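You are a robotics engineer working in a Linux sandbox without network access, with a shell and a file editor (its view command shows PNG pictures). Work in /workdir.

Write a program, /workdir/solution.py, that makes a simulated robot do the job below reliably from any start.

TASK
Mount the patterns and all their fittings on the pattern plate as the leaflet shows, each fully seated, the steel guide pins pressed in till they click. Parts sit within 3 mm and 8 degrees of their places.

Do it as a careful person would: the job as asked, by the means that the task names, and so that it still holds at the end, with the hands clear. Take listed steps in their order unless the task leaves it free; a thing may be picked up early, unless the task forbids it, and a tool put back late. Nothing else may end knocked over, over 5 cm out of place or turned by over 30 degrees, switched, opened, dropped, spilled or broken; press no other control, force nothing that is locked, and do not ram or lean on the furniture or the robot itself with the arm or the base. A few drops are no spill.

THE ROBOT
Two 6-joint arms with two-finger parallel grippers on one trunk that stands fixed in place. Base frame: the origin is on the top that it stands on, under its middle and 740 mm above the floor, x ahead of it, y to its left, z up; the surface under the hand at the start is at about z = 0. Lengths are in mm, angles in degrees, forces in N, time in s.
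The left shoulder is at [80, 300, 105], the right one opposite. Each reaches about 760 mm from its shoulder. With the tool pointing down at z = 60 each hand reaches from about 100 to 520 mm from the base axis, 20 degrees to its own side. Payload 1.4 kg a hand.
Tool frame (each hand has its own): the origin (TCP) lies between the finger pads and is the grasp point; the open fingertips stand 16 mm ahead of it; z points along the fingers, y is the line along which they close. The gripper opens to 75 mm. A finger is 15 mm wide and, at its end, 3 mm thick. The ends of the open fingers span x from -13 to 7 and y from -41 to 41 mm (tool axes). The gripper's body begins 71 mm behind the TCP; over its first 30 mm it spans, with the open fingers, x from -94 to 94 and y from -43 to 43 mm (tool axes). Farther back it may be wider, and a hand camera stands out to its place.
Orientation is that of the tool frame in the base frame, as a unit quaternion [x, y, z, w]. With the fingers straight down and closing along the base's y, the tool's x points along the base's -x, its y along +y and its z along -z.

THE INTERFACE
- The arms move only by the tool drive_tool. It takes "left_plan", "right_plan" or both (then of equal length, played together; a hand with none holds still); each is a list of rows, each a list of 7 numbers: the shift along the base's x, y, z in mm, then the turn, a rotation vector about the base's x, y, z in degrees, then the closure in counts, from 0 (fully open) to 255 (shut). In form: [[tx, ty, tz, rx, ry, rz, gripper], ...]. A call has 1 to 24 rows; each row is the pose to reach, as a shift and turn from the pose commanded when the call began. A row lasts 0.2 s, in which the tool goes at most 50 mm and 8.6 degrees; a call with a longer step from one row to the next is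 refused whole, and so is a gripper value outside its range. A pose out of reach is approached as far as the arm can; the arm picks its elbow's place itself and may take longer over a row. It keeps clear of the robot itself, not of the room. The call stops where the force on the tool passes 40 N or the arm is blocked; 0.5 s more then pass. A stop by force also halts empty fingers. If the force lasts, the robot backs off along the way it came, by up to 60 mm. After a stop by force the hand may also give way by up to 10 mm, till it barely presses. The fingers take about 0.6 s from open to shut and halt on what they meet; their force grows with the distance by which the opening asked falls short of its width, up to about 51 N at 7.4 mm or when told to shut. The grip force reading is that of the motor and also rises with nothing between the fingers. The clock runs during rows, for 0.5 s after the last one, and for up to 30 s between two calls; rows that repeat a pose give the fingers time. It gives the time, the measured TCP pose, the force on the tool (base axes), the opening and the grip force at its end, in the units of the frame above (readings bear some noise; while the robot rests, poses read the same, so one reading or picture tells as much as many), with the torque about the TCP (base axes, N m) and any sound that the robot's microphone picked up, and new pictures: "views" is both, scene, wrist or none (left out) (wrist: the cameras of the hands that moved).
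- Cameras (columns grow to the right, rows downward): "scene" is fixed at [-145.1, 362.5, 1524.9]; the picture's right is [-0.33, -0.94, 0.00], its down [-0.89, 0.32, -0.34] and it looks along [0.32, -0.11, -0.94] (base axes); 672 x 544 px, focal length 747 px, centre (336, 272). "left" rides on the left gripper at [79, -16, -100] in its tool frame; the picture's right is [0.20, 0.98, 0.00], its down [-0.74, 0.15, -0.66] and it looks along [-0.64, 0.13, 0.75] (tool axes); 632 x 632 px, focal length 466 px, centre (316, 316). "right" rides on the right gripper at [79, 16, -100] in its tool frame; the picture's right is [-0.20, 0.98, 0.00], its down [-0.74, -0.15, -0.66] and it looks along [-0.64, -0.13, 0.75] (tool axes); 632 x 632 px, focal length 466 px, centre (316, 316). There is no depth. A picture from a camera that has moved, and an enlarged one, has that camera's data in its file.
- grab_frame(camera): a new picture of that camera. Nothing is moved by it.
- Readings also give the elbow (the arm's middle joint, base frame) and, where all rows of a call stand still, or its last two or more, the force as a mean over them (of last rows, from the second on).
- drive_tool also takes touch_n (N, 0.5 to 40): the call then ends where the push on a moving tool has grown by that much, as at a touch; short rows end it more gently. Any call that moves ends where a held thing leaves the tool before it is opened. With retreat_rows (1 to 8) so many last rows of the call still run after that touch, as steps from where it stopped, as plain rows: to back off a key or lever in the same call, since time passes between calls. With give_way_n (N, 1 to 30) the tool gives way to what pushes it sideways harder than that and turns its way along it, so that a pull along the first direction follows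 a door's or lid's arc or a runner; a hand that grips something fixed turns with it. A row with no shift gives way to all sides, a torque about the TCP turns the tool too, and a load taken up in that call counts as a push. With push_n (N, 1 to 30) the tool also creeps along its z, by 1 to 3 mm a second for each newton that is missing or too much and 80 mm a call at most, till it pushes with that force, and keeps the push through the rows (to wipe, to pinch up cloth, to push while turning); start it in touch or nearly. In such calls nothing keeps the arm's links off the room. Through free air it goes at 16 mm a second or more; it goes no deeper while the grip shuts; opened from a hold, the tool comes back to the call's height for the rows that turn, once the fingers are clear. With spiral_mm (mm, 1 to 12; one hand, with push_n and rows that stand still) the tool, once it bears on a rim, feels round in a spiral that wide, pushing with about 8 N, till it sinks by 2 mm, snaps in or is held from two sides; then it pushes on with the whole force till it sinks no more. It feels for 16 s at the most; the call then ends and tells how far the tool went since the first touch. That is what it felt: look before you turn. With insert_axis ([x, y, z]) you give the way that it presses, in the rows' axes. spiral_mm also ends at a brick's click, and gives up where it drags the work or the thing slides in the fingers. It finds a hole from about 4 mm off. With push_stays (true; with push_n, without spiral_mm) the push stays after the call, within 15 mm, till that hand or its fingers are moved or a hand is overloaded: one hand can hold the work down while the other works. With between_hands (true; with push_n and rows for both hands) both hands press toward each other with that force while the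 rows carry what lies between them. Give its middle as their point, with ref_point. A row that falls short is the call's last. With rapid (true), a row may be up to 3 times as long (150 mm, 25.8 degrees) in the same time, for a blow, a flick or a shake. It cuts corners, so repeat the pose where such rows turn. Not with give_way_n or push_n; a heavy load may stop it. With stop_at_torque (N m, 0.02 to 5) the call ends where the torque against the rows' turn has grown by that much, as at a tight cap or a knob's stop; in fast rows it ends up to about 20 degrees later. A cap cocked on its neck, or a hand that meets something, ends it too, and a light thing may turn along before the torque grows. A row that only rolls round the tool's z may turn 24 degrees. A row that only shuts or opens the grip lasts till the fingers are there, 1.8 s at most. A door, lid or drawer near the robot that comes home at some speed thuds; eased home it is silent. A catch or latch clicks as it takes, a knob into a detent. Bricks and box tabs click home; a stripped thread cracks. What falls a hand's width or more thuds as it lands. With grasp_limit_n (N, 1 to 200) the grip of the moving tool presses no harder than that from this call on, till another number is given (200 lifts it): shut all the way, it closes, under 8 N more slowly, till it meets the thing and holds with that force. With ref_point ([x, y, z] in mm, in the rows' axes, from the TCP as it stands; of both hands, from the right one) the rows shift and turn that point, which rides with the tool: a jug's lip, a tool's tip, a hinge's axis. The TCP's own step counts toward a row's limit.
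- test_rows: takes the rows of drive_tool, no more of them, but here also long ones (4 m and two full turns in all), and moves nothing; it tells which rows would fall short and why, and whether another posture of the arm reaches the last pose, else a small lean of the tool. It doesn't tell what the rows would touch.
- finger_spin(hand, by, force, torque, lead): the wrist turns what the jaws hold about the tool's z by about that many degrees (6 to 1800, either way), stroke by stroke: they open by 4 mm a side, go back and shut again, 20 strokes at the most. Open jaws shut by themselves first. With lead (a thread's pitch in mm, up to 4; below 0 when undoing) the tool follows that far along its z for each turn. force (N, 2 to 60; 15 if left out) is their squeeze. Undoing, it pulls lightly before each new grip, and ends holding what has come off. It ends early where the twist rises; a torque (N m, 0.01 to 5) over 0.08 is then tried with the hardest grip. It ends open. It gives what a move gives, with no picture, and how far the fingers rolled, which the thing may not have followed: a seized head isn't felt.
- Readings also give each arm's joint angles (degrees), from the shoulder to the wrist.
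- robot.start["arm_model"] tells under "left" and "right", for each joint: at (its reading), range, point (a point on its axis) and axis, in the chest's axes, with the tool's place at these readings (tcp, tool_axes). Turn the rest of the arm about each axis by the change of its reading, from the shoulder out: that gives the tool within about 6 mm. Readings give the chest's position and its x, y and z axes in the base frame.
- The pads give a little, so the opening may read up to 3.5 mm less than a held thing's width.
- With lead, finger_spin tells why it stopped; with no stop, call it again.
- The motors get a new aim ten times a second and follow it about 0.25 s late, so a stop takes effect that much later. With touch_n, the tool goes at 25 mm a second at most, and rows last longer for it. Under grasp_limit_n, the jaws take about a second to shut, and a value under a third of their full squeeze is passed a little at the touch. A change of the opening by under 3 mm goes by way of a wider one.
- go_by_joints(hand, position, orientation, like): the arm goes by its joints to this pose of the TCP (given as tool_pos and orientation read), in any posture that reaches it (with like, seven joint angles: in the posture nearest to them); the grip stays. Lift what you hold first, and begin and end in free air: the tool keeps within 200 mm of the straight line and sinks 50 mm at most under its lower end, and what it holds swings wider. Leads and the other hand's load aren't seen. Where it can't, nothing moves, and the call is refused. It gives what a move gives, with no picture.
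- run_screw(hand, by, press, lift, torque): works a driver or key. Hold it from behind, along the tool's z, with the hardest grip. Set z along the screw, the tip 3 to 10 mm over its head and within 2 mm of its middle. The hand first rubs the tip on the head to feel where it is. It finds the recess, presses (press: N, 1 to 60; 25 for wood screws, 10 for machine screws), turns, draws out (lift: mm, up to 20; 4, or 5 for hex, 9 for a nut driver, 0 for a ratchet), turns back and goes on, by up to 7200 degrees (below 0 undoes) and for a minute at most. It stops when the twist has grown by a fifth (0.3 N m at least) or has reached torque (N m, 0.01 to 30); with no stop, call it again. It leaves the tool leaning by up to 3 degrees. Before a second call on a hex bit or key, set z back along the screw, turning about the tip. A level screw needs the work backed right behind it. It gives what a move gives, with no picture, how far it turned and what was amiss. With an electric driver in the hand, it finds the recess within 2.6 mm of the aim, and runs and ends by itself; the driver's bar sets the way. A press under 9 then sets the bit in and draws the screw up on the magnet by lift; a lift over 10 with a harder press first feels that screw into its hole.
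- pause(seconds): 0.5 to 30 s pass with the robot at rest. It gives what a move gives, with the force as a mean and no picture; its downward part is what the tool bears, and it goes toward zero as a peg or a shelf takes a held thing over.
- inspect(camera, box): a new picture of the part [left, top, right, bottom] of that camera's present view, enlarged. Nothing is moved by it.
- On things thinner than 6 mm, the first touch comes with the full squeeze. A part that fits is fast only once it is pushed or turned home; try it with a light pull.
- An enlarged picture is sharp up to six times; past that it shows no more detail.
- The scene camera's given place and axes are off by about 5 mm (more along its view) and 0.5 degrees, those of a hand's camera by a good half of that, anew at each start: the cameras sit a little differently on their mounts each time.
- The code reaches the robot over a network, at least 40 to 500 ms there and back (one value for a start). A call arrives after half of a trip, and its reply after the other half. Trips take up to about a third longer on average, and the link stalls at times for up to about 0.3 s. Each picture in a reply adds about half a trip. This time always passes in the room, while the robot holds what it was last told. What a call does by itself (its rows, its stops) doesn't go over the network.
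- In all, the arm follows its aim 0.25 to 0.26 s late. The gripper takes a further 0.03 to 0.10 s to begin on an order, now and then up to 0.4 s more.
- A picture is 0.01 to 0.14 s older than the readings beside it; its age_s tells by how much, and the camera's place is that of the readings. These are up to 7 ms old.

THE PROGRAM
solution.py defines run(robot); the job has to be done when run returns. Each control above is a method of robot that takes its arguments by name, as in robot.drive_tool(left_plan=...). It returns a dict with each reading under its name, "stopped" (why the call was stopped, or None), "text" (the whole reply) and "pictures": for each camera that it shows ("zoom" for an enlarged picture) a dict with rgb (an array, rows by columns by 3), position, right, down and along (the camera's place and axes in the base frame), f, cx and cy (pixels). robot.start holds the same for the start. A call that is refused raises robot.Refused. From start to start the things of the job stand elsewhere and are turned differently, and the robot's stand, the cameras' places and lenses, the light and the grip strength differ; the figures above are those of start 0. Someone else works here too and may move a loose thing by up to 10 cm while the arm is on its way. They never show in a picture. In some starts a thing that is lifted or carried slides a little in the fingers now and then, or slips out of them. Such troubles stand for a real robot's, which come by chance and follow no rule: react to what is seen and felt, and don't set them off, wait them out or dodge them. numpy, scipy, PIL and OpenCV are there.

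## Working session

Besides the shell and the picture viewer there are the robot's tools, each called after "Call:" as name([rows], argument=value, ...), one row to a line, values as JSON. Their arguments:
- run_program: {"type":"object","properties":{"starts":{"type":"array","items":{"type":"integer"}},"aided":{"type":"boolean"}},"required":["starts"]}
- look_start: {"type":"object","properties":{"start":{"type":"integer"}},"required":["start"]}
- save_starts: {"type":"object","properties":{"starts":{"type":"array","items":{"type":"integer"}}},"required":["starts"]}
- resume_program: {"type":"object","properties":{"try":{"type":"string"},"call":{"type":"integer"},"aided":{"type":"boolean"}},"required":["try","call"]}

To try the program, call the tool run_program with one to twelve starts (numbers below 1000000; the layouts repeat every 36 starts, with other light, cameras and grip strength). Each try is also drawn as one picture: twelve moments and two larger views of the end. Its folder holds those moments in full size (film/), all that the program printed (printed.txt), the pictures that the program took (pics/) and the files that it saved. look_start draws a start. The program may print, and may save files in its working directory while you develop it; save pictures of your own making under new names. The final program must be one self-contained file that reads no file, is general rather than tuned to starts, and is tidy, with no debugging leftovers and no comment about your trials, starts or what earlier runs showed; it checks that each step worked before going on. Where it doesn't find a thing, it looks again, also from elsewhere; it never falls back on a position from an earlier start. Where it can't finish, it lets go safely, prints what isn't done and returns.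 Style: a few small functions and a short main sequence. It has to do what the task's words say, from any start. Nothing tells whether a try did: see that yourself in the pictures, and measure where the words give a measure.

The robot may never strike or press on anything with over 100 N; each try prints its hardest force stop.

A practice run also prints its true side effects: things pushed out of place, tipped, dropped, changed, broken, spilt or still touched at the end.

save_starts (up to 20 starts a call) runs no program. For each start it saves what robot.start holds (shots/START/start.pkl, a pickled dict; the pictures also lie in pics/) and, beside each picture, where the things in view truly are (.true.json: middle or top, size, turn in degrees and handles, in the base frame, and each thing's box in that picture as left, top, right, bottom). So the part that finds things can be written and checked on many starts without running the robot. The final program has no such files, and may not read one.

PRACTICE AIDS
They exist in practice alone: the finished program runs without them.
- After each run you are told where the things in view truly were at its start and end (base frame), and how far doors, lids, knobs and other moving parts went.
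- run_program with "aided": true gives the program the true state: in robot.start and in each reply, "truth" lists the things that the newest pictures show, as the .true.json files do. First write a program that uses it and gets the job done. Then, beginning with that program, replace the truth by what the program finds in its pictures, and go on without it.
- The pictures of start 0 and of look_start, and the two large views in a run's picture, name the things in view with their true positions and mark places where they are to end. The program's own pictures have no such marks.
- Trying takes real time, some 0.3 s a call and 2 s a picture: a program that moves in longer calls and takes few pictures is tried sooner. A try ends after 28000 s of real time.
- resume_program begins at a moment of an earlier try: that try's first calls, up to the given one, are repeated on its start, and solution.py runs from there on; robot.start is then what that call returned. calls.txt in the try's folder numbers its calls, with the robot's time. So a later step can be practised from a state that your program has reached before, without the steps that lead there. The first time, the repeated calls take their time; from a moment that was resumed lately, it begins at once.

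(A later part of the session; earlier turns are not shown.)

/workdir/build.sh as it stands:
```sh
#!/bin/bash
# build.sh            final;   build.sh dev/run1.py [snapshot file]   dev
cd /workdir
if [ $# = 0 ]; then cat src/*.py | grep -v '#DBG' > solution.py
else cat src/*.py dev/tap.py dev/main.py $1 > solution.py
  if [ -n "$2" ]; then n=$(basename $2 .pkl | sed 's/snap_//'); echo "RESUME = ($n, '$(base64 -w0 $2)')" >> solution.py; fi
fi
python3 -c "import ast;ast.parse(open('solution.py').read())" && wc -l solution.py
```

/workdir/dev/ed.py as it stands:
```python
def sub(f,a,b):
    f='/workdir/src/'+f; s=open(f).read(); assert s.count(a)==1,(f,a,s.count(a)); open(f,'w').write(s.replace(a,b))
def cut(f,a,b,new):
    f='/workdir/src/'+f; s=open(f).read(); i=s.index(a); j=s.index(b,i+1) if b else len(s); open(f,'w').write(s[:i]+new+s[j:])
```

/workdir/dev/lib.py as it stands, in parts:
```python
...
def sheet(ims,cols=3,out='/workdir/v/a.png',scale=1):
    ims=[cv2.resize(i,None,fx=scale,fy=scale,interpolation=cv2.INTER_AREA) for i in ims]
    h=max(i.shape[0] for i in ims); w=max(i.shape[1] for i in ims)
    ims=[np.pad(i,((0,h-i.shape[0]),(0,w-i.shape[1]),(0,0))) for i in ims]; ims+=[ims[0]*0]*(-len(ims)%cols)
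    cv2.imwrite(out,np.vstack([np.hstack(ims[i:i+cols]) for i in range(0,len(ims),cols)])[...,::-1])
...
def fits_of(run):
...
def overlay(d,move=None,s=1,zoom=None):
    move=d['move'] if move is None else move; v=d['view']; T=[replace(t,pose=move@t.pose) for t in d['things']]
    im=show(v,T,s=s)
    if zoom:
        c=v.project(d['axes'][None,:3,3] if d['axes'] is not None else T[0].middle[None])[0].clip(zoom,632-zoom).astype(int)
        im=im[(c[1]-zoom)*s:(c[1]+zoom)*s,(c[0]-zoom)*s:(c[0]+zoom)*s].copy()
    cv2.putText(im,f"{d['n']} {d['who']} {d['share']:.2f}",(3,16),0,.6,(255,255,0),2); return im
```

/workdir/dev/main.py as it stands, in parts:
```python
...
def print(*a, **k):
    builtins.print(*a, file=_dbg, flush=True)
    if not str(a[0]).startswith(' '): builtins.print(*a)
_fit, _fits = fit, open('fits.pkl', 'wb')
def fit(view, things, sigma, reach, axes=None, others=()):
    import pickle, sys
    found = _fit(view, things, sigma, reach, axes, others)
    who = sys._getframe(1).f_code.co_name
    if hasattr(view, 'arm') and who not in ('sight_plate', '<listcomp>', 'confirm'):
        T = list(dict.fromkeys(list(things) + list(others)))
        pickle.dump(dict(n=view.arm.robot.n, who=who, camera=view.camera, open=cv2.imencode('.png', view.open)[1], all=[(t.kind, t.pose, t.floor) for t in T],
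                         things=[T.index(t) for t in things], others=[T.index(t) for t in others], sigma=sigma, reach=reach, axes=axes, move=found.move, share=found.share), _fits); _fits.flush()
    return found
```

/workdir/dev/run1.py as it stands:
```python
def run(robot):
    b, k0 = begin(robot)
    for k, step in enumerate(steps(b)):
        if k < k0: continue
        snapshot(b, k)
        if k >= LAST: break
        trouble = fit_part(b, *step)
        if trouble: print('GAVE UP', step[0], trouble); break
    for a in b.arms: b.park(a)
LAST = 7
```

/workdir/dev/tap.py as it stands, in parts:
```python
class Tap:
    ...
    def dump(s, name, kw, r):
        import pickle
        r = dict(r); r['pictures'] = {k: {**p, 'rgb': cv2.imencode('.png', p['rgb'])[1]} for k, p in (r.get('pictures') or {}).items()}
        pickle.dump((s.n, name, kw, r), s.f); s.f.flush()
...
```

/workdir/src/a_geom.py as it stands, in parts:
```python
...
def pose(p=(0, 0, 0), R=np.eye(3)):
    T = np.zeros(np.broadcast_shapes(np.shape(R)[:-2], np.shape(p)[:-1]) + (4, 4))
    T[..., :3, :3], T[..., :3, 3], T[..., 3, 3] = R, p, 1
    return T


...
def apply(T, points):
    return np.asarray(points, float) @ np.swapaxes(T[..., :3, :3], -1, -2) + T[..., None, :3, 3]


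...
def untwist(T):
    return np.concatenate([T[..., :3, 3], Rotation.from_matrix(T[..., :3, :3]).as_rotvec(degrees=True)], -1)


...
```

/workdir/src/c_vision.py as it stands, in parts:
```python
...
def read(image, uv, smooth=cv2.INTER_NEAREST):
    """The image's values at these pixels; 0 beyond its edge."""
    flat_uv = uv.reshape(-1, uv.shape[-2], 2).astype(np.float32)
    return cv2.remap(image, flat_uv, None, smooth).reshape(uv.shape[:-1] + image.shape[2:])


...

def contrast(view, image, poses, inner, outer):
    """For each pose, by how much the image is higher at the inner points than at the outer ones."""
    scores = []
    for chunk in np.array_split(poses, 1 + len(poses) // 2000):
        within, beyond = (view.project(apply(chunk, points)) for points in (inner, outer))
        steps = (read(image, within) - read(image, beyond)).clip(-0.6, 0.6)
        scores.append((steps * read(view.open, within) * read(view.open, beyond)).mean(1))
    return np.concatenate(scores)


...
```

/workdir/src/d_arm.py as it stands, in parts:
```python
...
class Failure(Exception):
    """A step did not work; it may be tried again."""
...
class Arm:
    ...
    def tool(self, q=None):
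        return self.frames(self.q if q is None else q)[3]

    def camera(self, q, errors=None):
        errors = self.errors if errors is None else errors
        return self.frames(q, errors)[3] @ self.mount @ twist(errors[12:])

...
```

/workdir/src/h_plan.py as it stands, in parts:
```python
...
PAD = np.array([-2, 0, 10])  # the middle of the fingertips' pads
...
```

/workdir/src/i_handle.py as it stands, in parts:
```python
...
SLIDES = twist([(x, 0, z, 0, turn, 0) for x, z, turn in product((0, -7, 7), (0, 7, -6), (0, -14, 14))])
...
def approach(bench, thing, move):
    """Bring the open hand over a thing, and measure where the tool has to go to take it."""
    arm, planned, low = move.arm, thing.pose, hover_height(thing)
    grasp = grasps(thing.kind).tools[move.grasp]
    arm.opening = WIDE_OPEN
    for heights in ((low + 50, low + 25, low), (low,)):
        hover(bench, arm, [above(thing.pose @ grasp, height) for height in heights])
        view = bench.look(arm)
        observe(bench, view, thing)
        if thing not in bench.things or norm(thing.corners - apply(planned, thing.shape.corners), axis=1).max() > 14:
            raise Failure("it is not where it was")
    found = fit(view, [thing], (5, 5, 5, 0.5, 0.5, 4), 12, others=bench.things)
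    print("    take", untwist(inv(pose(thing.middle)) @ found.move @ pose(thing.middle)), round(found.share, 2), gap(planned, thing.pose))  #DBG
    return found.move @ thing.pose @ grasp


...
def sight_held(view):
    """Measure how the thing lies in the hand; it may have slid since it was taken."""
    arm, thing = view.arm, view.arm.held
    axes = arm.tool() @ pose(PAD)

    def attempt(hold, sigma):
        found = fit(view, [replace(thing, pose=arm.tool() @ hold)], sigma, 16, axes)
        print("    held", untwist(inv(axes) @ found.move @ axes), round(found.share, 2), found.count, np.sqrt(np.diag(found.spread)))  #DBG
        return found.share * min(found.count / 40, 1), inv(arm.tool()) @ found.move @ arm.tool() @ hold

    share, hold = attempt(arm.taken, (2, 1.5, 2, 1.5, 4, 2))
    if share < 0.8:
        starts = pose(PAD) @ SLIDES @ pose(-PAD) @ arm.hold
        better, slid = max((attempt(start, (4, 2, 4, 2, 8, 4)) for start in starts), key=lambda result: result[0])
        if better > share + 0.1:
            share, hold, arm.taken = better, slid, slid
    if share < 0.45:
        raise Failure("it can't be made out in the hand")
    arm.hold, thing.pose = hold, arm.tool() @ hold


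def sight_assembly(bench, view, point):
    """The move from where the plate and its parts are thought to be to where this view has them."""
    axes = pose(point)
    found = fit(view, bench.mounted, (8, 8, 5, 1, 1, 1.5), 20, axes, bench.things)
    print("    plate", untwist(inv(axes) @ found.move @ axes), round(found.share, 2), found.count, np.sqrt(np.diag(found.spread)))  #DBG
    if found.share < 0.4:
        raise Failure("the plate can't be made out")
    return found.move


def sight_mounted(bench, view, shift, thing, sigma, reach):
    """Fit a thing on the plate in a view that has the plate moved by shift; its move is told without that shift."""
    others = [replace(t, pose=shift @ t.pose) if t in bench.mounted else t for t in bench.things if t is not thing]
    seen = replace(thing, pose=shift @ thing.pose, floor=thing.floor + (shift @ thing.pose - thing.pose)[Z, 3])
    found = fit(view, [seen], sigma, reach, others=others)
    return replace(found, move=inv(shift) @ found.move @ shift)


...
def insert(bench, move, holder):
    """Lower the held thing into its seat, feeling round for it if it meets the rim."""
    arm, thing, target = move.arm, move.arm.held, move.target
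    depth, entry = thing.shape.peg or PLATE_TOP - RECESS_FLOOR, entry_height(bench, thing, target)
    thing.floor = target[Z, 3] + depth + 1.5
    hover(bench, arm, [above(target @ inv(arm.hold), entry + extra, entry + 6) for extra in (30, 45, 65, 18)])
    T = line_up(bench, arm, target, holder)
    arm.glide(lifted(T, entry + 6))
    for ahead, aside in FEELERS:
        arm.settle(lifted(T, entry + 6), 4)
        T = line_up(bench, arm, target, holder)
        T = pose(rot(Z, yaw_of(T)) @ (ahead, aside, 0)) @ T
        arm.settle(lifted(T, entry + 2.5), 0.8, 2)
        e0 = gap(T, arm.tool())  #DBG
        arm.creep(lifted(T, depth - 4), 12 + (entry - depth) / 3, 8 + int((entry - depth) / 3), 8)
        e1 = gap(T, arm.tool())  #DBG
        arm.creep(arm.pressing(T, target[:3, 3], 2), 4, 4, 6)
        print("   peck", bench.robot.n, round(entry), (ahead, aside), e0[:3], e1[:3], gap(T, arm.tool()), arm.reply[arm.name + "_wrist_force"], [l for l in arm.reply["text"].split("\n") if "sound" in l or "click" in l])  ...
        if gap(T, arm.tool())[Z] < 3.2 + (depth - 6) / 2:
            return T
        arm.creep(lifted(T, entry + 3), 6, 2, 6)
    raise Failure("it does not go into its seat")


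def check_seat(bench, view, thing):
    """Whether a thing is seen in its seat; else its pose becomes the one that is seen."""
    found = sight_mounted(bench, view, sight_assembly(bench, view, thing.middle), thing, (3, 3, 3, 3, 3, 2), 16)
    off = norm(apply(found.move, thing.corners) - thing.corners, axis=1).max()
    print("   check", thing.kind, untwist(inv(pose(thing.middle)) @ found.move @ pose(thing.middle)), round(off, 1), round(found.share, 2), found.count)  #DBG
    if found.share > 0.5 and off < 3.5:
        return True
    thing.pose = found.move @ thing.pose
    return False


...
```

```bash
cd /workdir && grep -v 'settle\|    held\|    plate' $(ls -d runs/* | tail -1)/dbg.txt | cut -c1-190
```

```text
  runner bar [510. 485.  11.] left c9.5 w18.0 tilt 20 pad [ 6.  0. 14.] final False [303. 583.] call 98
    gone runner bar [510.3 485.1  11.5] 0.0
FAILURE 103 runner bar it is not where it was
    new runner bar [595.1 446.4  11.5] 0.85 1.0
  runner bar [595. 446.  12.] left c11.6 w18.0 tilt 20 pad [20. -0. 14.] final False [328. 562.] call 109
    take [-0.  -0.1  3.6  0.2  0.3 -0.1] 0.93 [ 1.4 -0.3  0.   0.   0.   0.3]
    grip 17.1 18.0 [-0.1  0.2 -0.  -0.1 -0.  -0.3] [0.3, 0.0, 0.0]
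      down 0 [-0.3  1.3  3.2  0.4  0.1 -0.2] [-1.1, 0.2, 1.1]
  runner bar [239. 543.  12.] left c2.3 w18.0 tilt 10 pad [ 6.  0. 13.] final True [353.  17.] call 131
    take [-2.1  2.9  2.   0.2  0.4  0.2] 0.95 [0. 0. 0. 0. 0. 0.]
    grip 17.3 18.0 [-0.8  0.6  0.6  0.1 -0.1  0. ] [-1.0, -0.4, 0.6]
   peck 153 6 (0, 0) [ 0.3 -0.6  8.6] [-0.4  0.8  2.6] [-0.5  0.9  1.4  0.  -0.  -0.1] [1.8, -1.6, 1.7] []
   check runner bar [ 0.5 -0.2 -1.4 -1.7 -0.6 -0.6] 3.9 1.0 173
FAILURE 159 runner bar it does not sit in its seat
  runner bar [354.  17.  24.] right c0.6 w18.0 tilt 10 pad [ 6.  0. 16.] final True [353.  17.] call 160
    take [ 0.  -0.1  0.5  0.1 -0.  -0. ] 0.93 [-0.2  0.3  0.   0.   0.   0.1]
    grip 17.1 18.0 [-0.3 -0.3  1.3 -0.1 -0.   0. ] [-0.4, 0.2, -0.7]
   peck 184 6 (0, 0) [0.1 0.2 9.4] [-0.3  0.2  2.4] [-1.   0.4 -0.   0.   0.1  0.1] [0.5, -0.1, 1.6] []
   check runner bar [-0.3  0.3 -0.5  0.2 -0.2  0.1] 0.9 0.99 168
  runner bar [328. 562.  12.] left c0.0 w18.0 tilt 0 pad [ 6.  0. 12.] final True [357. 206.] call 190
    take [-0.5  0.3 -3.6 -0.6  0.3  0.1] 0.81 [-1.3  0.4  0.  -0.   0.  -0.4]
    grip 17.1 18.0 [ 0.4 -0.1  1.8  0.2 -0.2 -0. ] [0.0, -0.6, 0.4]
   peck 214 6 (0, 0) [-0.8  1.   8.6] [-0.5  0.6  3.5] [-0.6  0.4  3.2  0.   0.   0.1] [-0.3, 0.0, 4.3] []
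   peck 220 6 (0, 0) [-0.2  0.4  7.8] [-0.5  0.4  3.8] [-0.7  0.3  3.6  0.1 -0.2 -0. ] [-0.3, -0.5, 3.7] []
   peck 227 6 (1.2, 0) [-0.   0.3  8.7] [-1.   0.5  3.8] [-1.1  0.5  3.6  0.  -0.2  0.2] [-0.5, 0.0, 3.9] []
   peck 234 6 (-1.2, 0) [-0.8 -0.8  8.3] [-0.4  0.3  4. ] [-0.6  0.1  3.8 -0.3  0.1  0.1] [-0.5, -1.0, 2.8] []
   peck 240 6 (0, 1) [-0.8 -0.1  8.3] [1.6 1.6 6.2] [ 1.3  1.5  5.3  0.8 -0.8 -0.1] [-0.5, -0.9, 3.0] []
   peck 246 6 (0, -1) [ 0.1 -0.4  7.7] [0.1 0.6 3.6] [-0.1  0.3  3.4  0.2 -0.2 -0.1] [0.2, 0.4, 3.1] []
   peck 253 6 (2.4, 0) [ 0.   0.2 10. ] [-0.   1.   9.8] [-0.2  0.2  9.5 -0.  -0.7  0.1] [-1.9, 1.0, 7.8] []
   peck 260 6 (-2.4, 0) [-1.7 -2.  10.2] [-0.8 -0.5  6.6] [-1.  -0.9  6.2  0.  -0.1 -0.1] [-2.3, 0.4, 7.0] []
FAILURE 261 runner bar it does not go into its seat
      down 0 [ 2.3  0.8  5.5  0.1 -0.5  0.1] [-1.1, -0.2, 1.0]
  runner bar [379. 471.  12.] left c0.0 w18.0 tilt 0 pad [ 6.  0. 12.] final True [357. 206.] call 272
    take [-0.2  0.   1.1  0.4 -0.2  0. ] 0.94 [4.6 2.7 0.  0.  0.  0.4]
    grip 17.3 18.0 [ 0.2 -0.7  0.6  0.1  0.1 -0. ] [-1.0, -0.9, 0.5]
   peck 292 6 (0, 0) [-0.2 -0.4  8.4] [-0.3  0.1  3. ] [-0.4  0.   2.7 -0.  -0.1  0.1] [-0.1, -0.3, 2.9] []
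   check runner bar [ 0.1 -0.4  0.3  0.1  0.4  0.1] 0.7 0.98 204
  sprue base [512.   9.  12.] right c2.1 w46.0 tilt 30 pad [ 0.  0. 15.] final True [355. 112.] call 298
    take [-0.1 -0.   1.7 -0.  -0.1  0.5] 1.0 [-0.5 -1.2  0.   0.   0.  -0. ]
    grip 44.8 46.0 [-0.4 -0.2 -0.9 -0.   0.1  0. ] [1.5, 1.2, 0.3]
   peck 324 20 (0, 0) [ 0.3  0.7 23.5] [-0.6  0.5  2.5] [-0.3 -0.2  0.8  0.1  0.1 -0. ] [2.2, 3.2, 1.7] []
   check sprue base [-0.6 -0.6  0.4  1.3 -0.2  0.1] 1.4 0.96 80
  flange pattern [280. 375.  17.] left c0.2 w38.0 tilt 10 pad [ 0.  0. 27.] final True [419. 189.] call 330
    take [ 0.2  0.3  1.   0.2  0.4 -0.4] 0.97 [2.  0.2 0.  0.  0.  0.6]
    grip 37.3 38.0 [ 0.1 -0.1 -0.4  0.   0.1  0.1] [0.0, -1.1, -0.9]
   peck 352 6 (0, 0) [ 0.4 -0.2  8.3] [-0.4  0.5  2.3] [-0.6  0.7  1.9  0.   0.1 -0.1] [0.1, 0.1, 2.0] []
   check flange pattern [-0.8  0.3  0.9  0.8  0.6 -0.3] 1.8 0.99 135
  wheel pattern [416. 648.  16.] left c0.9 w56.0 tilt 20 pad [ 0.  0. 16.] final True [418.  33.] call 358
    take [ 0.   0.   1.6 -0.3  0.4  0.4] 0.92 [-0.1  2.6  0.   0.   0.   1.9]
    grip 54.9 56.0 [-0.8  0.4 -0.5 -0.2  0.1  0.1] [-1.7, -0.7, 0.1]
   peck 378 6 (0, 0) [0.3 0.2 8. ] [ 0.3 -0.5  2.3] [ 0.1 -0.5  2.  -0.6 -0.2  0. ] [-1.0, 0.3, 1.9] []
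   check wheel pattern [ 1.8 -1.8 -3.4  1.2  1.  -0.2] 5.0 0.95 151
FAILURE 384 wheel pattern it does not sit in its seat
  wheel pattern [419.  31.  26.] left c1.2 w56.0 tilt 20 pad [ 0.  0. 20.] final True [418.  33.] call 385
    take [-0.2  0.1  0.8 -0.4 -0.1  0.1] 0.94 [ 0.8 -0.3  0.  -0.   0.   2.9]
    grip 54.8 56.0 [ 0.3  1.3  0.7 -0.2 -0.1  0. ] [3.0, -2.3, -0.1]
   peck 406 6 (0, 0) [ 0.8 -0.3  9.5] [ 0.9 -0.2  4.5] [ 1.  -0.3 -0.6  0.1  0.   0. ] [0.8, -0.5, 1.8] []
   check wheel pattern [ 2.  -1.4 -3.5  1.1  1.   0.3] 5.1 0.95 148
FAILURE 412 wheel pattern it does not sit in its seat
  wheel pattern [420.  31.  26.] left c1.2 w56.0 tilt 20 pad [ 0.  0. 20.] final True [418.  33.] call 413
    take [-0.2  0.2  1.2 -0.3 -0.1 -0.4] 0.95 [ 0.5 -0.1  0.  -0.  -0.  -1.6]
    grip 54.6 56.0 [ 0.1 -0.5  0.2 -0.  -0.1 -0.1] [0.1, 0.2, -0.6]
   peck 434 6 (0, 0) [-0.4 -0.   8.3] [ 0.3 -0.5  2.9] [ 0.3 -0.6 -0.5 -0.  -0.1 -0.1] [0.1, -0.3, 0.6] []
   check wheel pattern [ 1.9 -1.3 -3.4  1.   1.1  0. ] 4.8 0.92 149
FAILURE 440 wheel pattern it does not sit in its seat
  wheel pattern [420.  31.  26.] left c1.2 w56.0 tilt 20 pad [ 0.  0. 20.] final True [418.  33.] call 441
    take [-0.2  0.2  1.2 -0.2 -0.1 -0.1] 0.94 [ 1.1  0.5  0.   0.  -0.  -2. ]
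    grip 54.6 56.0 [ 0.6 -0.2  1.1 -0.3 -0.   0.1] [-0.8, -0.3, 0.2]
   peck 462 6 (0, 0) [-0.6  0.8  8.4] [ 0.5 -0.4  2.7] [ 0.4 -0.4 -0.6 -0.4 -0.2 -0.2] [0.2, -0.2, 0.3] []
   check wheel pattern [ 1.7 -1.1 -3.1  1.3  1.1 -0.2] 4.5 0.94 145
FAILURE 468 wheel pattern it does not sit in its seat
  wheel pattern [419.  31.  26.] left c1.2 w56.0 tilt 20 pad [ 0.  0. 20.] final True [418.  33.] call 469
    take [-0.3  0.3  0.9 -0.3 -0.2 -0.3] 0.94 [ 1.   0.   0.  -0.   0.  -0.4]
    grip 54.9 56.0 [-0.7  0.6  1.  -0.2  0.1 -0.1] [-0.5, 0.7, -0.4]
   peck 490 6 (0, 0) [-0.8 -0.2  8.4] [ 1.  -0.2  2.4] [ 0.6  0.  -0.5  0.3  0.1  0.2] [1.3, -0.3, 2.1] []
   check wheel pattern [ 1.6 -1.3 -3.4  1.   1.1 -0. ] 4.7 0.97 152
FAILURE 496 wheel pattern it does not sit in its seat
  wheel pattern [419.  31.  26.] left c1.2 w56.0 tilt 20 pad [ 0.  0. 20.] final True [418.  33.] call 497
    take [-0.2  0.1  1.1 -0.2 -0.2 -0.2] 0.94 [ 1.3  1.1  0.  -0.  -0.   0.1]
    grip 54.9 56.0 [ 0.5 -1.   1.1 -0.2  0.2  0.3] [-0.2, -1.0, 0.3]
   peck 517 6 (0, 0) [-0.3  0.1  8.7] [1.3 0.2 2.4] [ 0.6 -0.6 -0.6 -0.2 -0.1  0.1] [-1.1, 0.7, -0.6] []
   check wheel pattern [ 1.8 -1.3 -3.5  1.1  1.1  0.3] 4.9 0.96 149
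FAILURE 523 wheel pattern it does not sit in its seat
  wheel pattern [419.  31.  26.] left c1.2 w56.0 tilt 20 pad [ 0.  0. 20.] final True [418.  33.] call 524
    take [-0.2  0.1  1.  -0.3 -0.1  0.1] 0.96 [ 1.1  0.4  0.  -0.  -0.  -2.3]
    grip 55.0 56.0 [-1.1  0.2 -0.5  0.1  0.   0.1] [-0.4, 0.5, 0.3]
   peck 545 6 (0, 0) [-0.8 -0.7  8.4] [ 0.1 -0.   1. ] [ 0.   0.1  0.2 -0.2 -0.1  0. ] [0.0, -0.1, 1.0] []
   check wheel pattern [ 2.1 -1.4 -3.5  1.2  1.1  0.1] 5.1 0.94 146
FAILURE 551 wheel pattern it does not sit in its seat
  wheel pattern [420.  31.  26.] left c1.2 w56.0 tilt 20 pad [ 0.  0. 20.] final True [418.  33.] call 552
    take [-0.3  0.2  1.3 -0.3 -0.  -0.1] 0.97 [0.7 0.6 0.  0.  0.  0.2]
    grip 55.0 56.0 [ 0.1 -0.4  0.1 -0.1  0.1 -0.1] [0.1, -0.7, -0.3]
   peck 573 6 (0, 0) [-0.6 -0.2  8.2] [ 0.4 -1.1  2.4] [ 0.8 -0.8 -0.6  0.1 -0.2 -0.4] [-0.5, 1.3, -0.4] []
   check wheel pattern [ 1.8 -1.7 -3.7  1.2  0.7  0.1] 5.1 0.92 149
FAILURE 579 wheel pattern it does not sit in its seat
  wheel pattern [420.  31.  26.] left c1.2 w56.0 tilt 20 pad [ 0.  0. 20.] final True [418.  33.] call 580
    take [-0.2  0.1  1.3 -0.2  0.  -0.1] 0.96 [ 0.3  0.1  0.  -0.   0.   2.1]
    grip 54.8 56.0 [-0.  -0.4  0.1  0.2 -0.2  0.1] [0.0, 0.3, -0.4]
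   peck 601 6 (0, 0) [ 0.5 -0.1  8.1] [ 0.7 -0.   2.3] [ 0.2 -0.1 -0.2  0.1 -0.1 -0.1] [-0.1, 0.1, 0.4] []
   check wheel pattern [ 1.7 -1.4 -3.5  1.1  1.   0.2] 5.0 0.94 148
FAILURE 607 wheel pattern it does not sit in its seat
  wheel pattern [419.  31.  26.] left c1.2 w56.0 tilt 20 pad [ 0.  0. 20.] final True [418.  33.] call 608
    take [-0.3  0.3  1.2 -0.3 -0.1 -0.3] 0.94 [ 1.3  0.9  0.  -0.  -0.  -2. ]
    grip 54.5 56.0 [ 0.2 -0.5  0.6 -0.2  0.1 -0. ] [0.3, 0.0, 0.0]
   peck 629 6 (0, 0) [ 0.2 -0.2  8.2] [ 0.9 -0.3  2.4] [ 0.5 -0.7 -0.8  0.  -0.2 -0.2] [-0.7, 0.4, 0.7] []
   check wheel pattern [ 1.4 -1.2 -3.1  1.3  1.1  0.1] 4.5 0.96 152
FAILURE 635 wheel pattern it does not sit in its seat
GAVE UP wheel pattern it does not sit in its seat
```

```bash
cd /workdir && python3 - <<'E'
exec(open('/workdir/dev/lib.py').read())
F=list(fits_of('024_start0'))
sel=[d for d in F if d['who'] in('sight_mounted','approach') and (d['n'] in (384,159,329,357) or 190<d['n']<200 or 358<d['n']<368)]
print([(d['n'],d['who']) for d in sel])
sheet([overlay(d,s=2,zoom=150) for d in sel],3,scale=.85)
E
```

```text
[(159, 'sight_mounted'), (196, 'approach'), (362, 'approach'), (384, 'sight_mounted')]
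```

View /workdir/v/a.png

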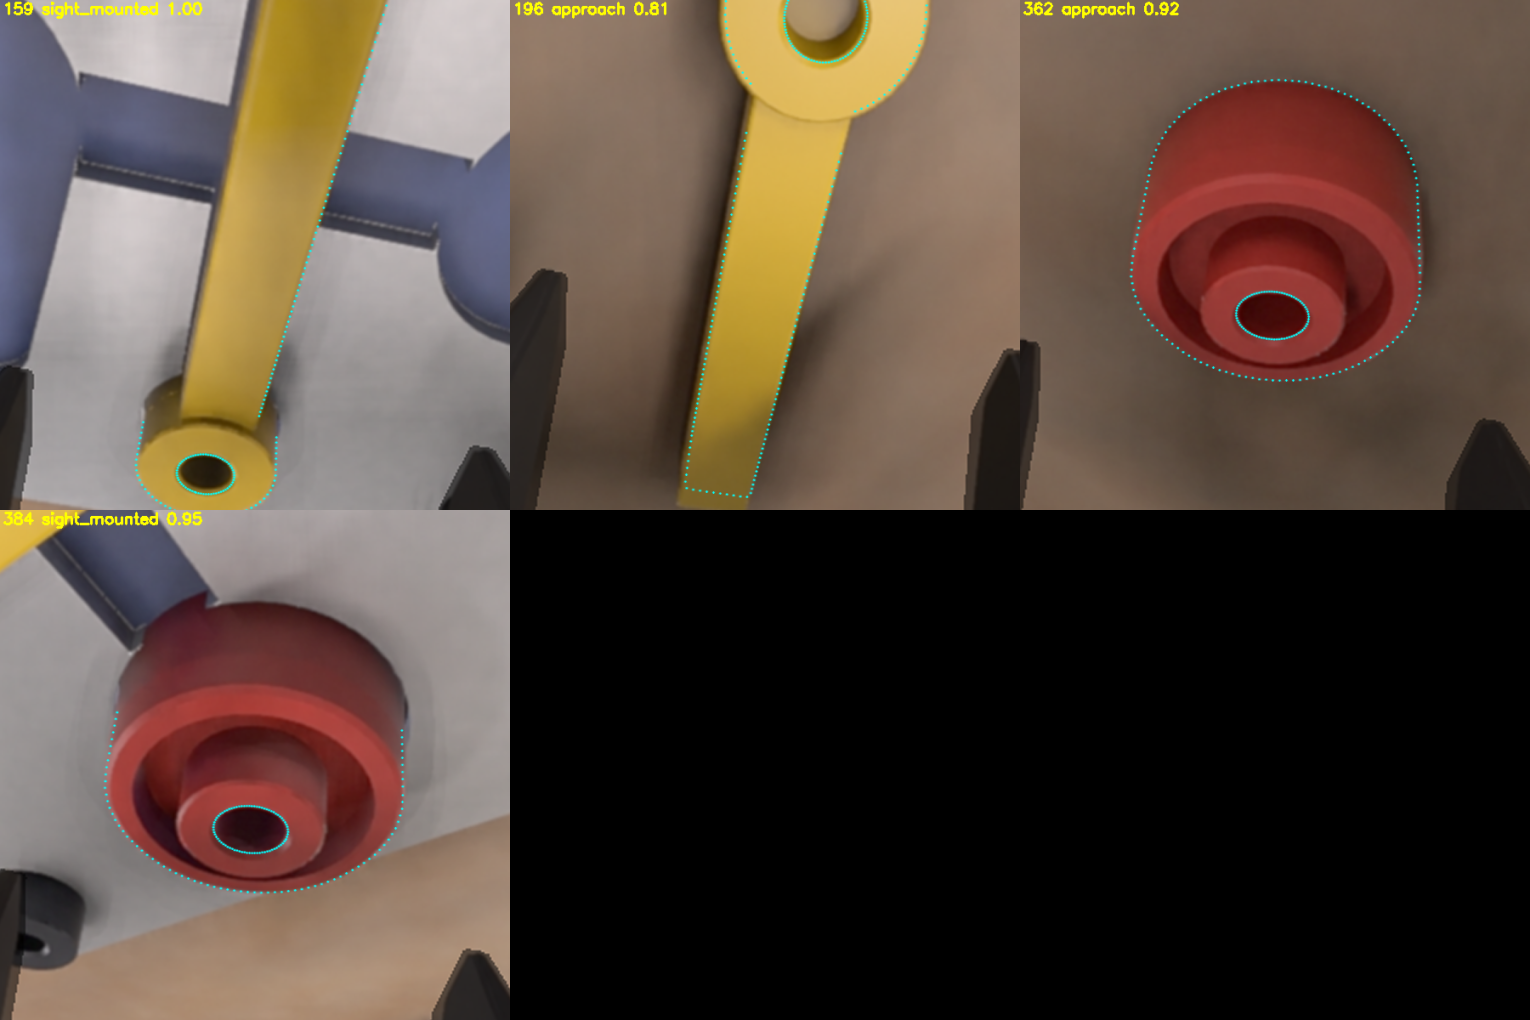

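```bash
cd /workdir && cat > /tmp/e.py <<'E'
import sys; sys.path.insert(0,'/workdir/dev')
from ed import *
sub('c_vision.py','''def contrast(''','''def best_fit(view, thing, starts, sigma, reach, axes=None, others=()):
    """The best of the fits of a thing that begin with one of some moves; of like ones the first."""
    others, fits = [t for t in others if t is not thing], []
    for start in starts:
        found = fit(view, [replace(thing, pose=start @ thing.pose)], sigma, reach, axes, others)
        fits.append(replace(found, move=found.move @ start))
    return fits[np.argmax([f.share * min(f.count / 40, 1) - 0.03 * (k > 0) for k, f in enumerate(fits)])]


def along_sight(view, thing, distances):
    """Shifts that bring a thing nearer to the camera."""
    ray = view.camera[:3, 3] - thing.middle
    return pose(np.outer(distances, ray / norm(ray)))


def contrast(''')
sub('i_handle.py','''    found = fit(view, [thing], (5, 5, 5, 0.5, 0.5, 4), 12, others=bench.things)
''','''    found = best_fit(view, thing, along_sight(view, thing, (0, 4, 8, -4)), (5, 5, 5, 0.5, 0.5, 4), 12, others=bench.things)
''')
cut('i_handle.py','''    axes = arm.tool() @ pose(PAD)
''','def sight_assembly','''    axes, thing.pose = arm.tool() @ pose(PAD), arm.tool() @ arm.taken
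    found = best_fit(view, thing, along_sight(view, thing, (0, 3, -3)), (2, 1.5, 2, 1.5, 4, 2), 12, axes)
    print("    held", untwist(inv(axes) @ found.move @ axes), round(found.share, 2), found.count, np.sqrt(np.diag(found.spread)))  #DBG
    if found.share < 0.8:
        slid = best_fit(view, thing, axes @ SLIDES @ inv(axes), (4, 2, 4, 2, 8, 4), 16, axes)
        print("   slid", untwist(inv(axes) @ slid.move @ axes), round(found.share, 2), round(slid.share, 2), slid.count)  #DBG
        if slid.share > found.share + 0.1:
            found, arm.taken = slid, inv(arm.tool()) @ slid.move @ thing.pose
    if found.share < 0.45:
        raise Failure("it can't be made out in the hand")
    thing.pose = found.move @ thing.pose
    arm.hold = inv(arm.tool()) @ thing.pose


''')
sub('i_handle.py','< 3.2 + (depth - 6) / 2','< depth - 1.8 - (depth - 6) / 2')
cut('i_handle.py','''    found = sight_mounted(bench, view, sight_assembly(bench, view, thing.middle)''','''        return True''','''    found = sight_mounted(bench, view, sight_assembly(bench, view, thing.middle), thing, (3, 3, 3, 2, 2, 2), 16)
    off = apply(found.move, thing.corners) - thing.corners
    print("   check", thing.kind, untwist(inv(pose(thing.middle)) @ found.move @ pose(thing.middle)), off[:, Z].max().round(1), round(found.share, 2), found.count)  #DBG
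    if found.share > 0.5 and off[:, Z].max() < 3 and norm(off.mean(0)[:2]) < 4:
''')
E
python3 /tmp/e.py; sed -i 's/^LAST = 7/LAST = 19/' dev/run1.py; sed -i "s/who = sys._getframe(1).f_code.co_name/who = sys._getframe(1).f_code.co_name\n    if who == 'best_fit': return found/" dev/main.py
cat >> dev/main.py <<'E'
_best = best_fit
def best_fit(view, thing, starts, sigma, reach, axes=None, others=()):
    import pickle, sys
    found = _best(view, thing, starts, sigma, reach, axes, others)
    if hasattr(view, 'arm'):
        T = list(dict.fromkeys([thing] + list(others)))
        pickle.dump(dict(n=view.arm.robot.n, who=sys._getframe(1).f_code.co_name, camera=view.camera, open=cv2.imencode('.png', view.open)[1], all=[(t.kind, t.pose, t.floor) for t in T],
                         things=[0], others=[T.index(t) for t in others], sigma=sigma, reach=reach, axes=axes, move=found.move, share=found.share), _fits); _fits.flush()
    return found
E
ls runs/024_start0/*.pkl; ./build.sh dev/run1.py runs/024_start0/snap_358.pkl
cat > dev/d.sh <<'E'
#!/bin/bash
# d.sh [run]  short debug log
r=${1:-$(ls -d /workdir/runs/* | tail -1)}; [ -d $r ] || r=/workdir/runs/$r
grep -v 'settle\|    held\|    plate' $r/dbg.txt | cut -c1-175
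E
chmod +x dev/d.sh
```

```text
runs/024_start0/fits.pkl
runs/024_start0/log.pkl
runs/024_start0/snap_190.pkl
runs/024_start0/snap_298.pkl
runs/024_start0/snap_330.pkl
runs/024_start0/snap_358.pkl
runs/024_start0/snap_98.pkl
1678 solution.py
```

Call:
resume_program(try="024_start0", call=358)

```text
start 0: the program ran to its end; ended at 1291 s after 298 calls; force stops 0; side effects: none; picture: runs/025_start0/film.png
truly, at the start (base frame, mm): flange pattern middle [271.0, 380.0, 17.0], turned 100.0 degrees; wheel pattern middle [398.0, 654.0, 16.0], turned 43.0 degrees; bearing pattern middle [381.0, 383.0, 25.0], turned 74.0 degrees; lever pattern middle [616.0, 411.0, 16.0], turned 152.0 degrees; sprue base middle [509.0, 19.0, 13.0], turned 135.0 degrees; runner bar middle [224.0, 547.0, 12.0], turned 110.0 degrees; runner bar middle [496.0, 494.0, 12.0], turned -180.0 degrees; gate block middle [289.0, -127.0, 9.0], turned -97.0 degrees; gate block middle [131.0, 3.0, 9.0], turned -137.0 degrees; gate block middle [601.0, -269.0, 9.0], turned -162.0 degrees; gate block middle [187.0, 21.0, 9.0], turned 173.0 degrees; core print middle [366.0, -368.0, 16.0], turned -62.0 degrees; core print middle [129.0, -93.0, 16.0], turned -13.0 degrees; core print middle [398.0, -123.0, 16.0], turned -45.0 degrees; riser pin middle [568.0, -170.0, 31.0], turned -110.0 degrees; riser pin middle [543.0, -409.0, 31.0], turned -20.0 degrees
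truly, at the end (base frame, mm): flange pattern middle [412.0, 198.0, 31.0], turned 89.0 degrees; wheel pattern middle [414.0, 42.0, 30.0], turned -53.0 degrees; bearing pattern middle [275.0, 198.0, 41.0], turned -90.0 degrees; lever pattern middle [291.0, 19.0, 30.0], turned -90.0 degrees; sprue base middle [350.0, 119.0, 27.0], turned -167.0 degrees; runner bar middle [349.0, 25.0, 26.0], turned -90.0 degrees; runner bar middle [350.0, 214.0, 26.0], turned 90.0 degrees; gate block middle [289.0, -127.0, 9.0], turned -97.0 degrees; gate block middle [131.0, 3.0, 9.0], turned -137.0 degrees; gate block middle [601.0, -269.0, 9.0], turned -162.0 degrees; gate block middle [320.0, 219.0, 29.0], turned -42.0 degrees; core print middle [366.0, -368.0, 16.0], turned -62.0 degrees; core print middle [129.0, -93.0, 16.0], turned -13.0 degrees; core print middle [398.0, -123.0, 16.0], turned -45.0 degrees; riser pin middle [568.0, -170.0, 31.0], turned -110.0 degrees; riser pin middle [543.0, -409.0, 31.0], turned -20.0 degrees
FAILURE 490 gate block it can't be made out in the hand
RECOVER 491 there is no place to set it down
RECOVER 492 there is no place to set it down
RECOVER 492 there is no place to set it down
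RECOVER 492 there is no place to set it down
FAILURE 494 gate block it is not where it was
RECOVER 496 it can't be made out in the hand
RECOVER 499 it can't be made out in the hand
RECOVER 502 it can't be made out in the hand
RECOVER 505 it can't be made out in the hand
FAILURE 530 gate block it can't be made out in the hand
RECOVER 531 there is no place to set it down
RECOVER 532 there is no place to set it down
RECOVER 533 there is no place to set it down
RECOVER 533 there is no place to set it down
FAILURE 535 gate block it is not where it was
RECOVER 537 it can't be made out in the hand
RECOVER 540 it can't be made out in the hand
RECOVER 543 it can't be made out in the hand
RECOVER 546 it can't be made out in the hand
FAILURE 592 gate block the arm was stopped short
RECOVER 593 the arm was stopped short
RECOVER 594 the arm was stopped short
RECOVER 595 the arm was stopped short
RECOVER 596 the arm was stopped short
FAILURE 597 gate block the arm was stopped short
RECOVER 599 it can't be made out in the hand
RECOVER 602 it can't be made out in the hand
RECOVER 605 it can't be made out in the hand
RECOVER 608 it can't be made out in the hand
FAILURE 618 gate block it slipped out of the fingers
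FAILURE 630 gate block the fingers missed it
FAILURE 642 gate block the fingers missed it
FAILURE 654 gate block the fingers missed it
GAVE UP gate block the fingers missed it
```

```bash
cd /workdir && dev/d.sh
```

```text
  wheel pattern [416. 648.  16.] left c0.9 w56.0 tilt 20 pad [ 0.  0. 16.] final True [418.  33.] call 358
    take [-0.   0.   1.6 -0.3  0.4  0.1] 0.93 [-0.2  2.4  0.   0.   0.   3.4]
    grip 55.1 56.0 [ 0.1 -0.3  0.5 -0.2 -0.2  0.3] [1.0, 1.1, 1.0]
   peck 379 6 (0, 0) [-0.3 -0.3  7.5] [ 1.  -0.6  2. ] [ 1.6  0.1  0.7 -0.3 -0.2 -0.1] [4.8, -2.6, 1.9] []
   check wheel pattern [ 2.2 -1.6 -3.5  1.2  1.  -0.1] -2.7 0.96 152
  bearing pattern [394. 376.  25.] left c0.3 w29.0 tilt 10 pad [ 0.  0. 33.] final True [302. 191.] call 385
    take [ 0.  -0.1  0.8  0.3 -0.2  0. ] 0.95 [-2.2  2.9  0.   0.   0.   0. ]
    grip 29.6 29.0 [ 0.6 -0.5  0.8 -0.   0.1 -0.1] [0.5, -0.5, 0.6]
   peck 408 6 (0, 0) [-0.   0.2  8.7] [-1.1 -0.3  2.1] [ 0.1  0.2  0.6  0.1  0.1 -0.1] [0.0, -0.2, 0.0] []
   check bearing pattern [ 0.7  0.4 -0.8 -0.5  0.  -0.4] -0.4 0.98 140
  lever pattern [632. 399.  15.] left c10.0 w34.0 tilt 40 pad [-22.   0.  29.] final False [404. 401.] call 414
    take [-1.4 -0.5  4.9 -0.3 -0.2  1.8] 1.0 [-0.6  0.5  0.   0.   0.  -0.9]
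    grip 32.1 34.0 [-0.3 -0.8 -0.9  0.2  0.2  0.1] [-3.8, -0.1, -0.2]
      down 0 [ 0.7 -0.1  2.4  0.1 -0.5  0. ] [0.5, 0.4, 0.2]
      down -4 [ 4.7  1.4  2.1  0.6 -1.5  0. ] [-0.1, 0.6, 1.1]
  lever pattern [404. 401.  16.] left c0.4 w34.0 tilt -10 pad [-22.   0.  27.] final True [295.  13.] call 437
    take [-0.1  0.1 -0.9  0.4  0.1 -0.4] 0.75 [ 3.1  0.9  0.  -0.  -0.  -0.1]
    grip 32.7 34.0 [ 1.4  0.1  1.2 -0.1 -0.2  0.1] [0.8, 0.5, -0.2]
   peck 460 6 (0, 0) [-0.4  0.9  8.5] [-0.5  0.2  2.6] [-1.6  0.3  0.2 -0.1  0.4 -0.1] [1.7, -2.1, 2.3] []
   check lever pattern [-0.2 -0.2  0.1 -0.1 -1.   0.5] 0.4 1.0 120
  gate block [189.  16.   9.] left c3.8 w18.0 tilt 0 pad [-0. -4. 12.] final True [334. 190.] call 466
    take [ 0.1 -0.3 -1.8 -0.  -0.1 -0. ] 0.81 [ 0.4 -1.3  0.   0.   0.  -0.3]
    grip 16.9 18.0 [ 0.2  0.2  0.3 -0.1 -0.2 -0.2] [-0.2, 1.1, 0.7]
   slid [-8.3 -0.  -6.9 -0.1 13.9  0.2] 0.33 0.57 13
   peck 487 20 (0, 0) [ 3.1 -0.9 22.3] [ 5.5 -1.6 11. ] [ 5.4 -1.7 10.8 -0.6 -1.7 -0.1] [0.2, 0.8, 9.1] []
   slid [ 2.2  0.5  1.8  0.1 17.4 -0.9] 0.0 0.41 12
FAILURE 490 gate block it can't be made out in the hand
RECOVER 491 there is no place to set it down
RECOVER 492 there is no place to set it down
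RECOVER 492 there is no place to set it down
RECOVER 492 there is no place to set it down
  gate block [335. 191.  50.] left c4.7 w18.0 tilt 0 pad [-0. -4. 12.] final True [334. 190.] call 492
    new gate block [305.8 270.1  29. ] 0.8 1.0
FAILURE 494 gate block it is not where it was
   slid [ 0.  0. -0.  0. -0. -0.] 0.0 0.0 0
RECOVER 496 it can't be made out in the hand
   slid [ 0.  0.  0. -0. -0. -0.] 0.0 0.0 0
RECOVER 499 it can't be made out in the hand
   slid [ 0.  0.  0.  0. -0.  0.] 0.0 0.0 0
RECOVER 502 it can't be made out in the hand
   slid [ 0.  0.  0.  0. -0. -0.] 0.0 0.0 0
RECOVER 505 it can't be made out in the hand
  gate block [306. 270.  29.] left c5.3 w18.0 tilt 0 pad [ 0.  4. 12.] final True [334. 190.] call 505
    take [ 1.6 -0.5 -0.3  0.  -0.   0.3] 0.96 [-0.5 -1.8  0.   0.   0.  -0.6]
    grip 16.8 18.0 [ 0.7  0.2 -0.2  0.   0.1 -0. ] [-0.1, 0.8, 0.8]
   slid [-4.8  1.6  6.2 -0.3 15.9 -0.2] 0.68 0.71 25
   slid [ 6.7  0.8 -6.3  0.   0.5  0. ] 0.33 0.78 28
   slid [-9.7  0.1 -1.8  0.1 15.1 -0.4] 0.24 0.57 13
   peck 527 20 (0, 0) [ 4.5 -1.3 25.6] [ 4.7 -0.8 24.4] [ 4.3 -1.4 23.2 -0.6 -2.5 -0.3] [-5.0, 1.0, 20.2] []
   slid [ 9.1  0.1  2.  -0.2  0.5  0.7] 0.04 0.21 7
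FAILURE 530 gate block it can't be made out in the hand
RECOVER 531 there is no place to set it down
RECOVER 532 there is no place to set it down
RECOVER 533 there is no place to set it down
RECOVER 533 there is no place to set it down
  gate block [338. 191.  49.] left c4.6 w18.0 tilt 0 pad [ 0.  4. 12.] final True [334. 190.] call 533
    gone gate block [301.1 265.3  78.2] 0.05
    new gate block [323.  276.3  29. ] 0.79 1.0
FAILURE 535 gate block it is not where it was
   slid [ 0.  0.  0.  0. -0.  0.] 0.0 0.0 0
RECOVER 537 it can't be made out in the hand
   slid [-0.  0. -0. -0.  0. -0.] 0.0 0.0 0
RECOVER 540 it can't be made out in the hand
   slid [0. 0. 0. 0. 0. 0.] 0.0 0.0 0
RECOVER 543 it can't be made out in the hand
   slid [ 0. -0. -0.  0. -0. -0.] 0.0 0.0 0
RECOVER 546 it can't be made out in the hand
  gate block [323. 276.  29.] left c6.1 w18.0 tilt 0 pad [ 0.  4. 16.] final True [334. 190.] call 546
    take [ 1.3 -0.7 -1.7 -0.  -0.   0.2] 1.0 [-0.1 -2.5  0.   0.   0.  -0.7]
    grip 17.0 18.0 [-0.7  0.2  0.2  0.1  0.2 -0. ] [0.0, 0.6, 0.1]
   slid [-0.9  0.   0.8 -0.1 -0.1  0.2] 0.72 0.72 26
   slid [ -7.2  -0.   -6.2  -0.  -14.2   0.3] 0.28 0.55 12
   peck 568 20 (0, 0) [ 3.2 -1.6 23. ] [ 5.  -1.3 16.3] [ 5.2 -1.2 16.1 -0.9 -2.   0.2] [4.8, 0.0, 10.9] []
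   peck 575 20 (0, 0) [ 6.5 -0.3 19.5] [ 6.7 -0.6 16.5] [ 6.8 -0.8 16.3 -0.6 -2.2 -0. ] [6.7, 0.6, 12.4] []
   peck 582 20 (1.2, 0) [ 6.  -0.1 18.6] [ 6.3 -0.6 16.6] [ 6.2 -0.6 16.3 -0.6 -1.8  0.2] [9.9, -0.7, 13.9] []
   peck 589 20 (-1.2, 0) [ 9.1 -1.2 16.5] [ 7.  -0.5 15.6] [ 6.9 -0.6 15.4 -0.9 -2.3  0.2] [11.8, 1.1, 16.4] []
FAILURE 592 gate block the arm was stopped short
RECOVER 593 the arm was stopped short
RECOVER 594 the arm was stopped short
RECOVER 595 the arm was stopped short
RECOVER 596 the arm was stopped short
  gate block [331. 190.  54.] left c6.4 w18.0 tilt 0 pad [ 0.  2. 16.] final True [334. 190.] call 596
FAILURE 597 gate block the arm was stopped short
   slid [ 0.  0. -0. -0. -0. -0.] 0.0 0.0 0
RECOVER 599 it can't be made out in the hand
   slid [ 0. -0.  0. -0.  0.  0.] 0.0 0.0 0
RECOVER 602 it can't be made out in the hand
   slid [-0.  0.  0.  0.  0.  0.] 0.0 0.0 0
RECOVER 605 it can't be made out in the hand
   slid [ 0.  0. -0.  0. -0. -0.] 0.0 0.0 0
RECOVER 608 it can't be made out in the hand
  gate block [314. 275.  83.] left c11.6 w18.0 tilt 30 pad [ 0.  0. 15.] final False [393. 342.] call 608
    take [-2.3 -1.4  0.1  0.  -0.  -1.1] 0.1 [0. 0. 0. 0. 0. 0.]
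FAILURE 618 gate block it slipped out of the fingers
  gate block [314. 275.  83.] left c11.6 w18.0 tilt 30 pad [ 0.  0. 15.] final False [399. 353.] call 618
    take [-2.6 -0.9 -0.4  0.  -0.  -0.2] 0.1 [0. 0. 0. 0. 0. 0.]
    grip 0.1 18.0 [ 0.4 -0.3 -0.  -0.1 -0.2 -0.1] [-0.3, -0.1, 0.0]
FAILURE 630 gate block the fingers missed it
  gate block [314. 275.  83.] left c11.7 w18.0 tilt 30 pad [ 0.  0. 15.] final False [375. 354.] call 630
    take [-2.8 -0.2 -0.9  0.  -0.  -0.5] 0.1 [0. 0. 0. 0. 0. 0.]
    grip 0.3 18.0 [ 0.4 -0.3  0.5 -0.1 -0.   0.4] [-0.5, -0.7, 0.5]
FAILURE 642 gate block the fingers missed it
  gate block [314. 275.  83.] left c11.7 w18.0 tilt 30 pad [ 0.  0. 15.] final False [346. 430.] call 642
    take [-1.6 -0.2 -0.5 -0.   0.   0.1] 0.09 [0. 0. 0. 0. 0. 0.]
    grip 0.1 18.0 [ 0.5  0.2  0.1  0.  -0.1  0.1] [-0.2, -0.2, 0.6]
FAILURE 654 gate block the fingers missed it
GAVE UP gate block the fingers missed it
```

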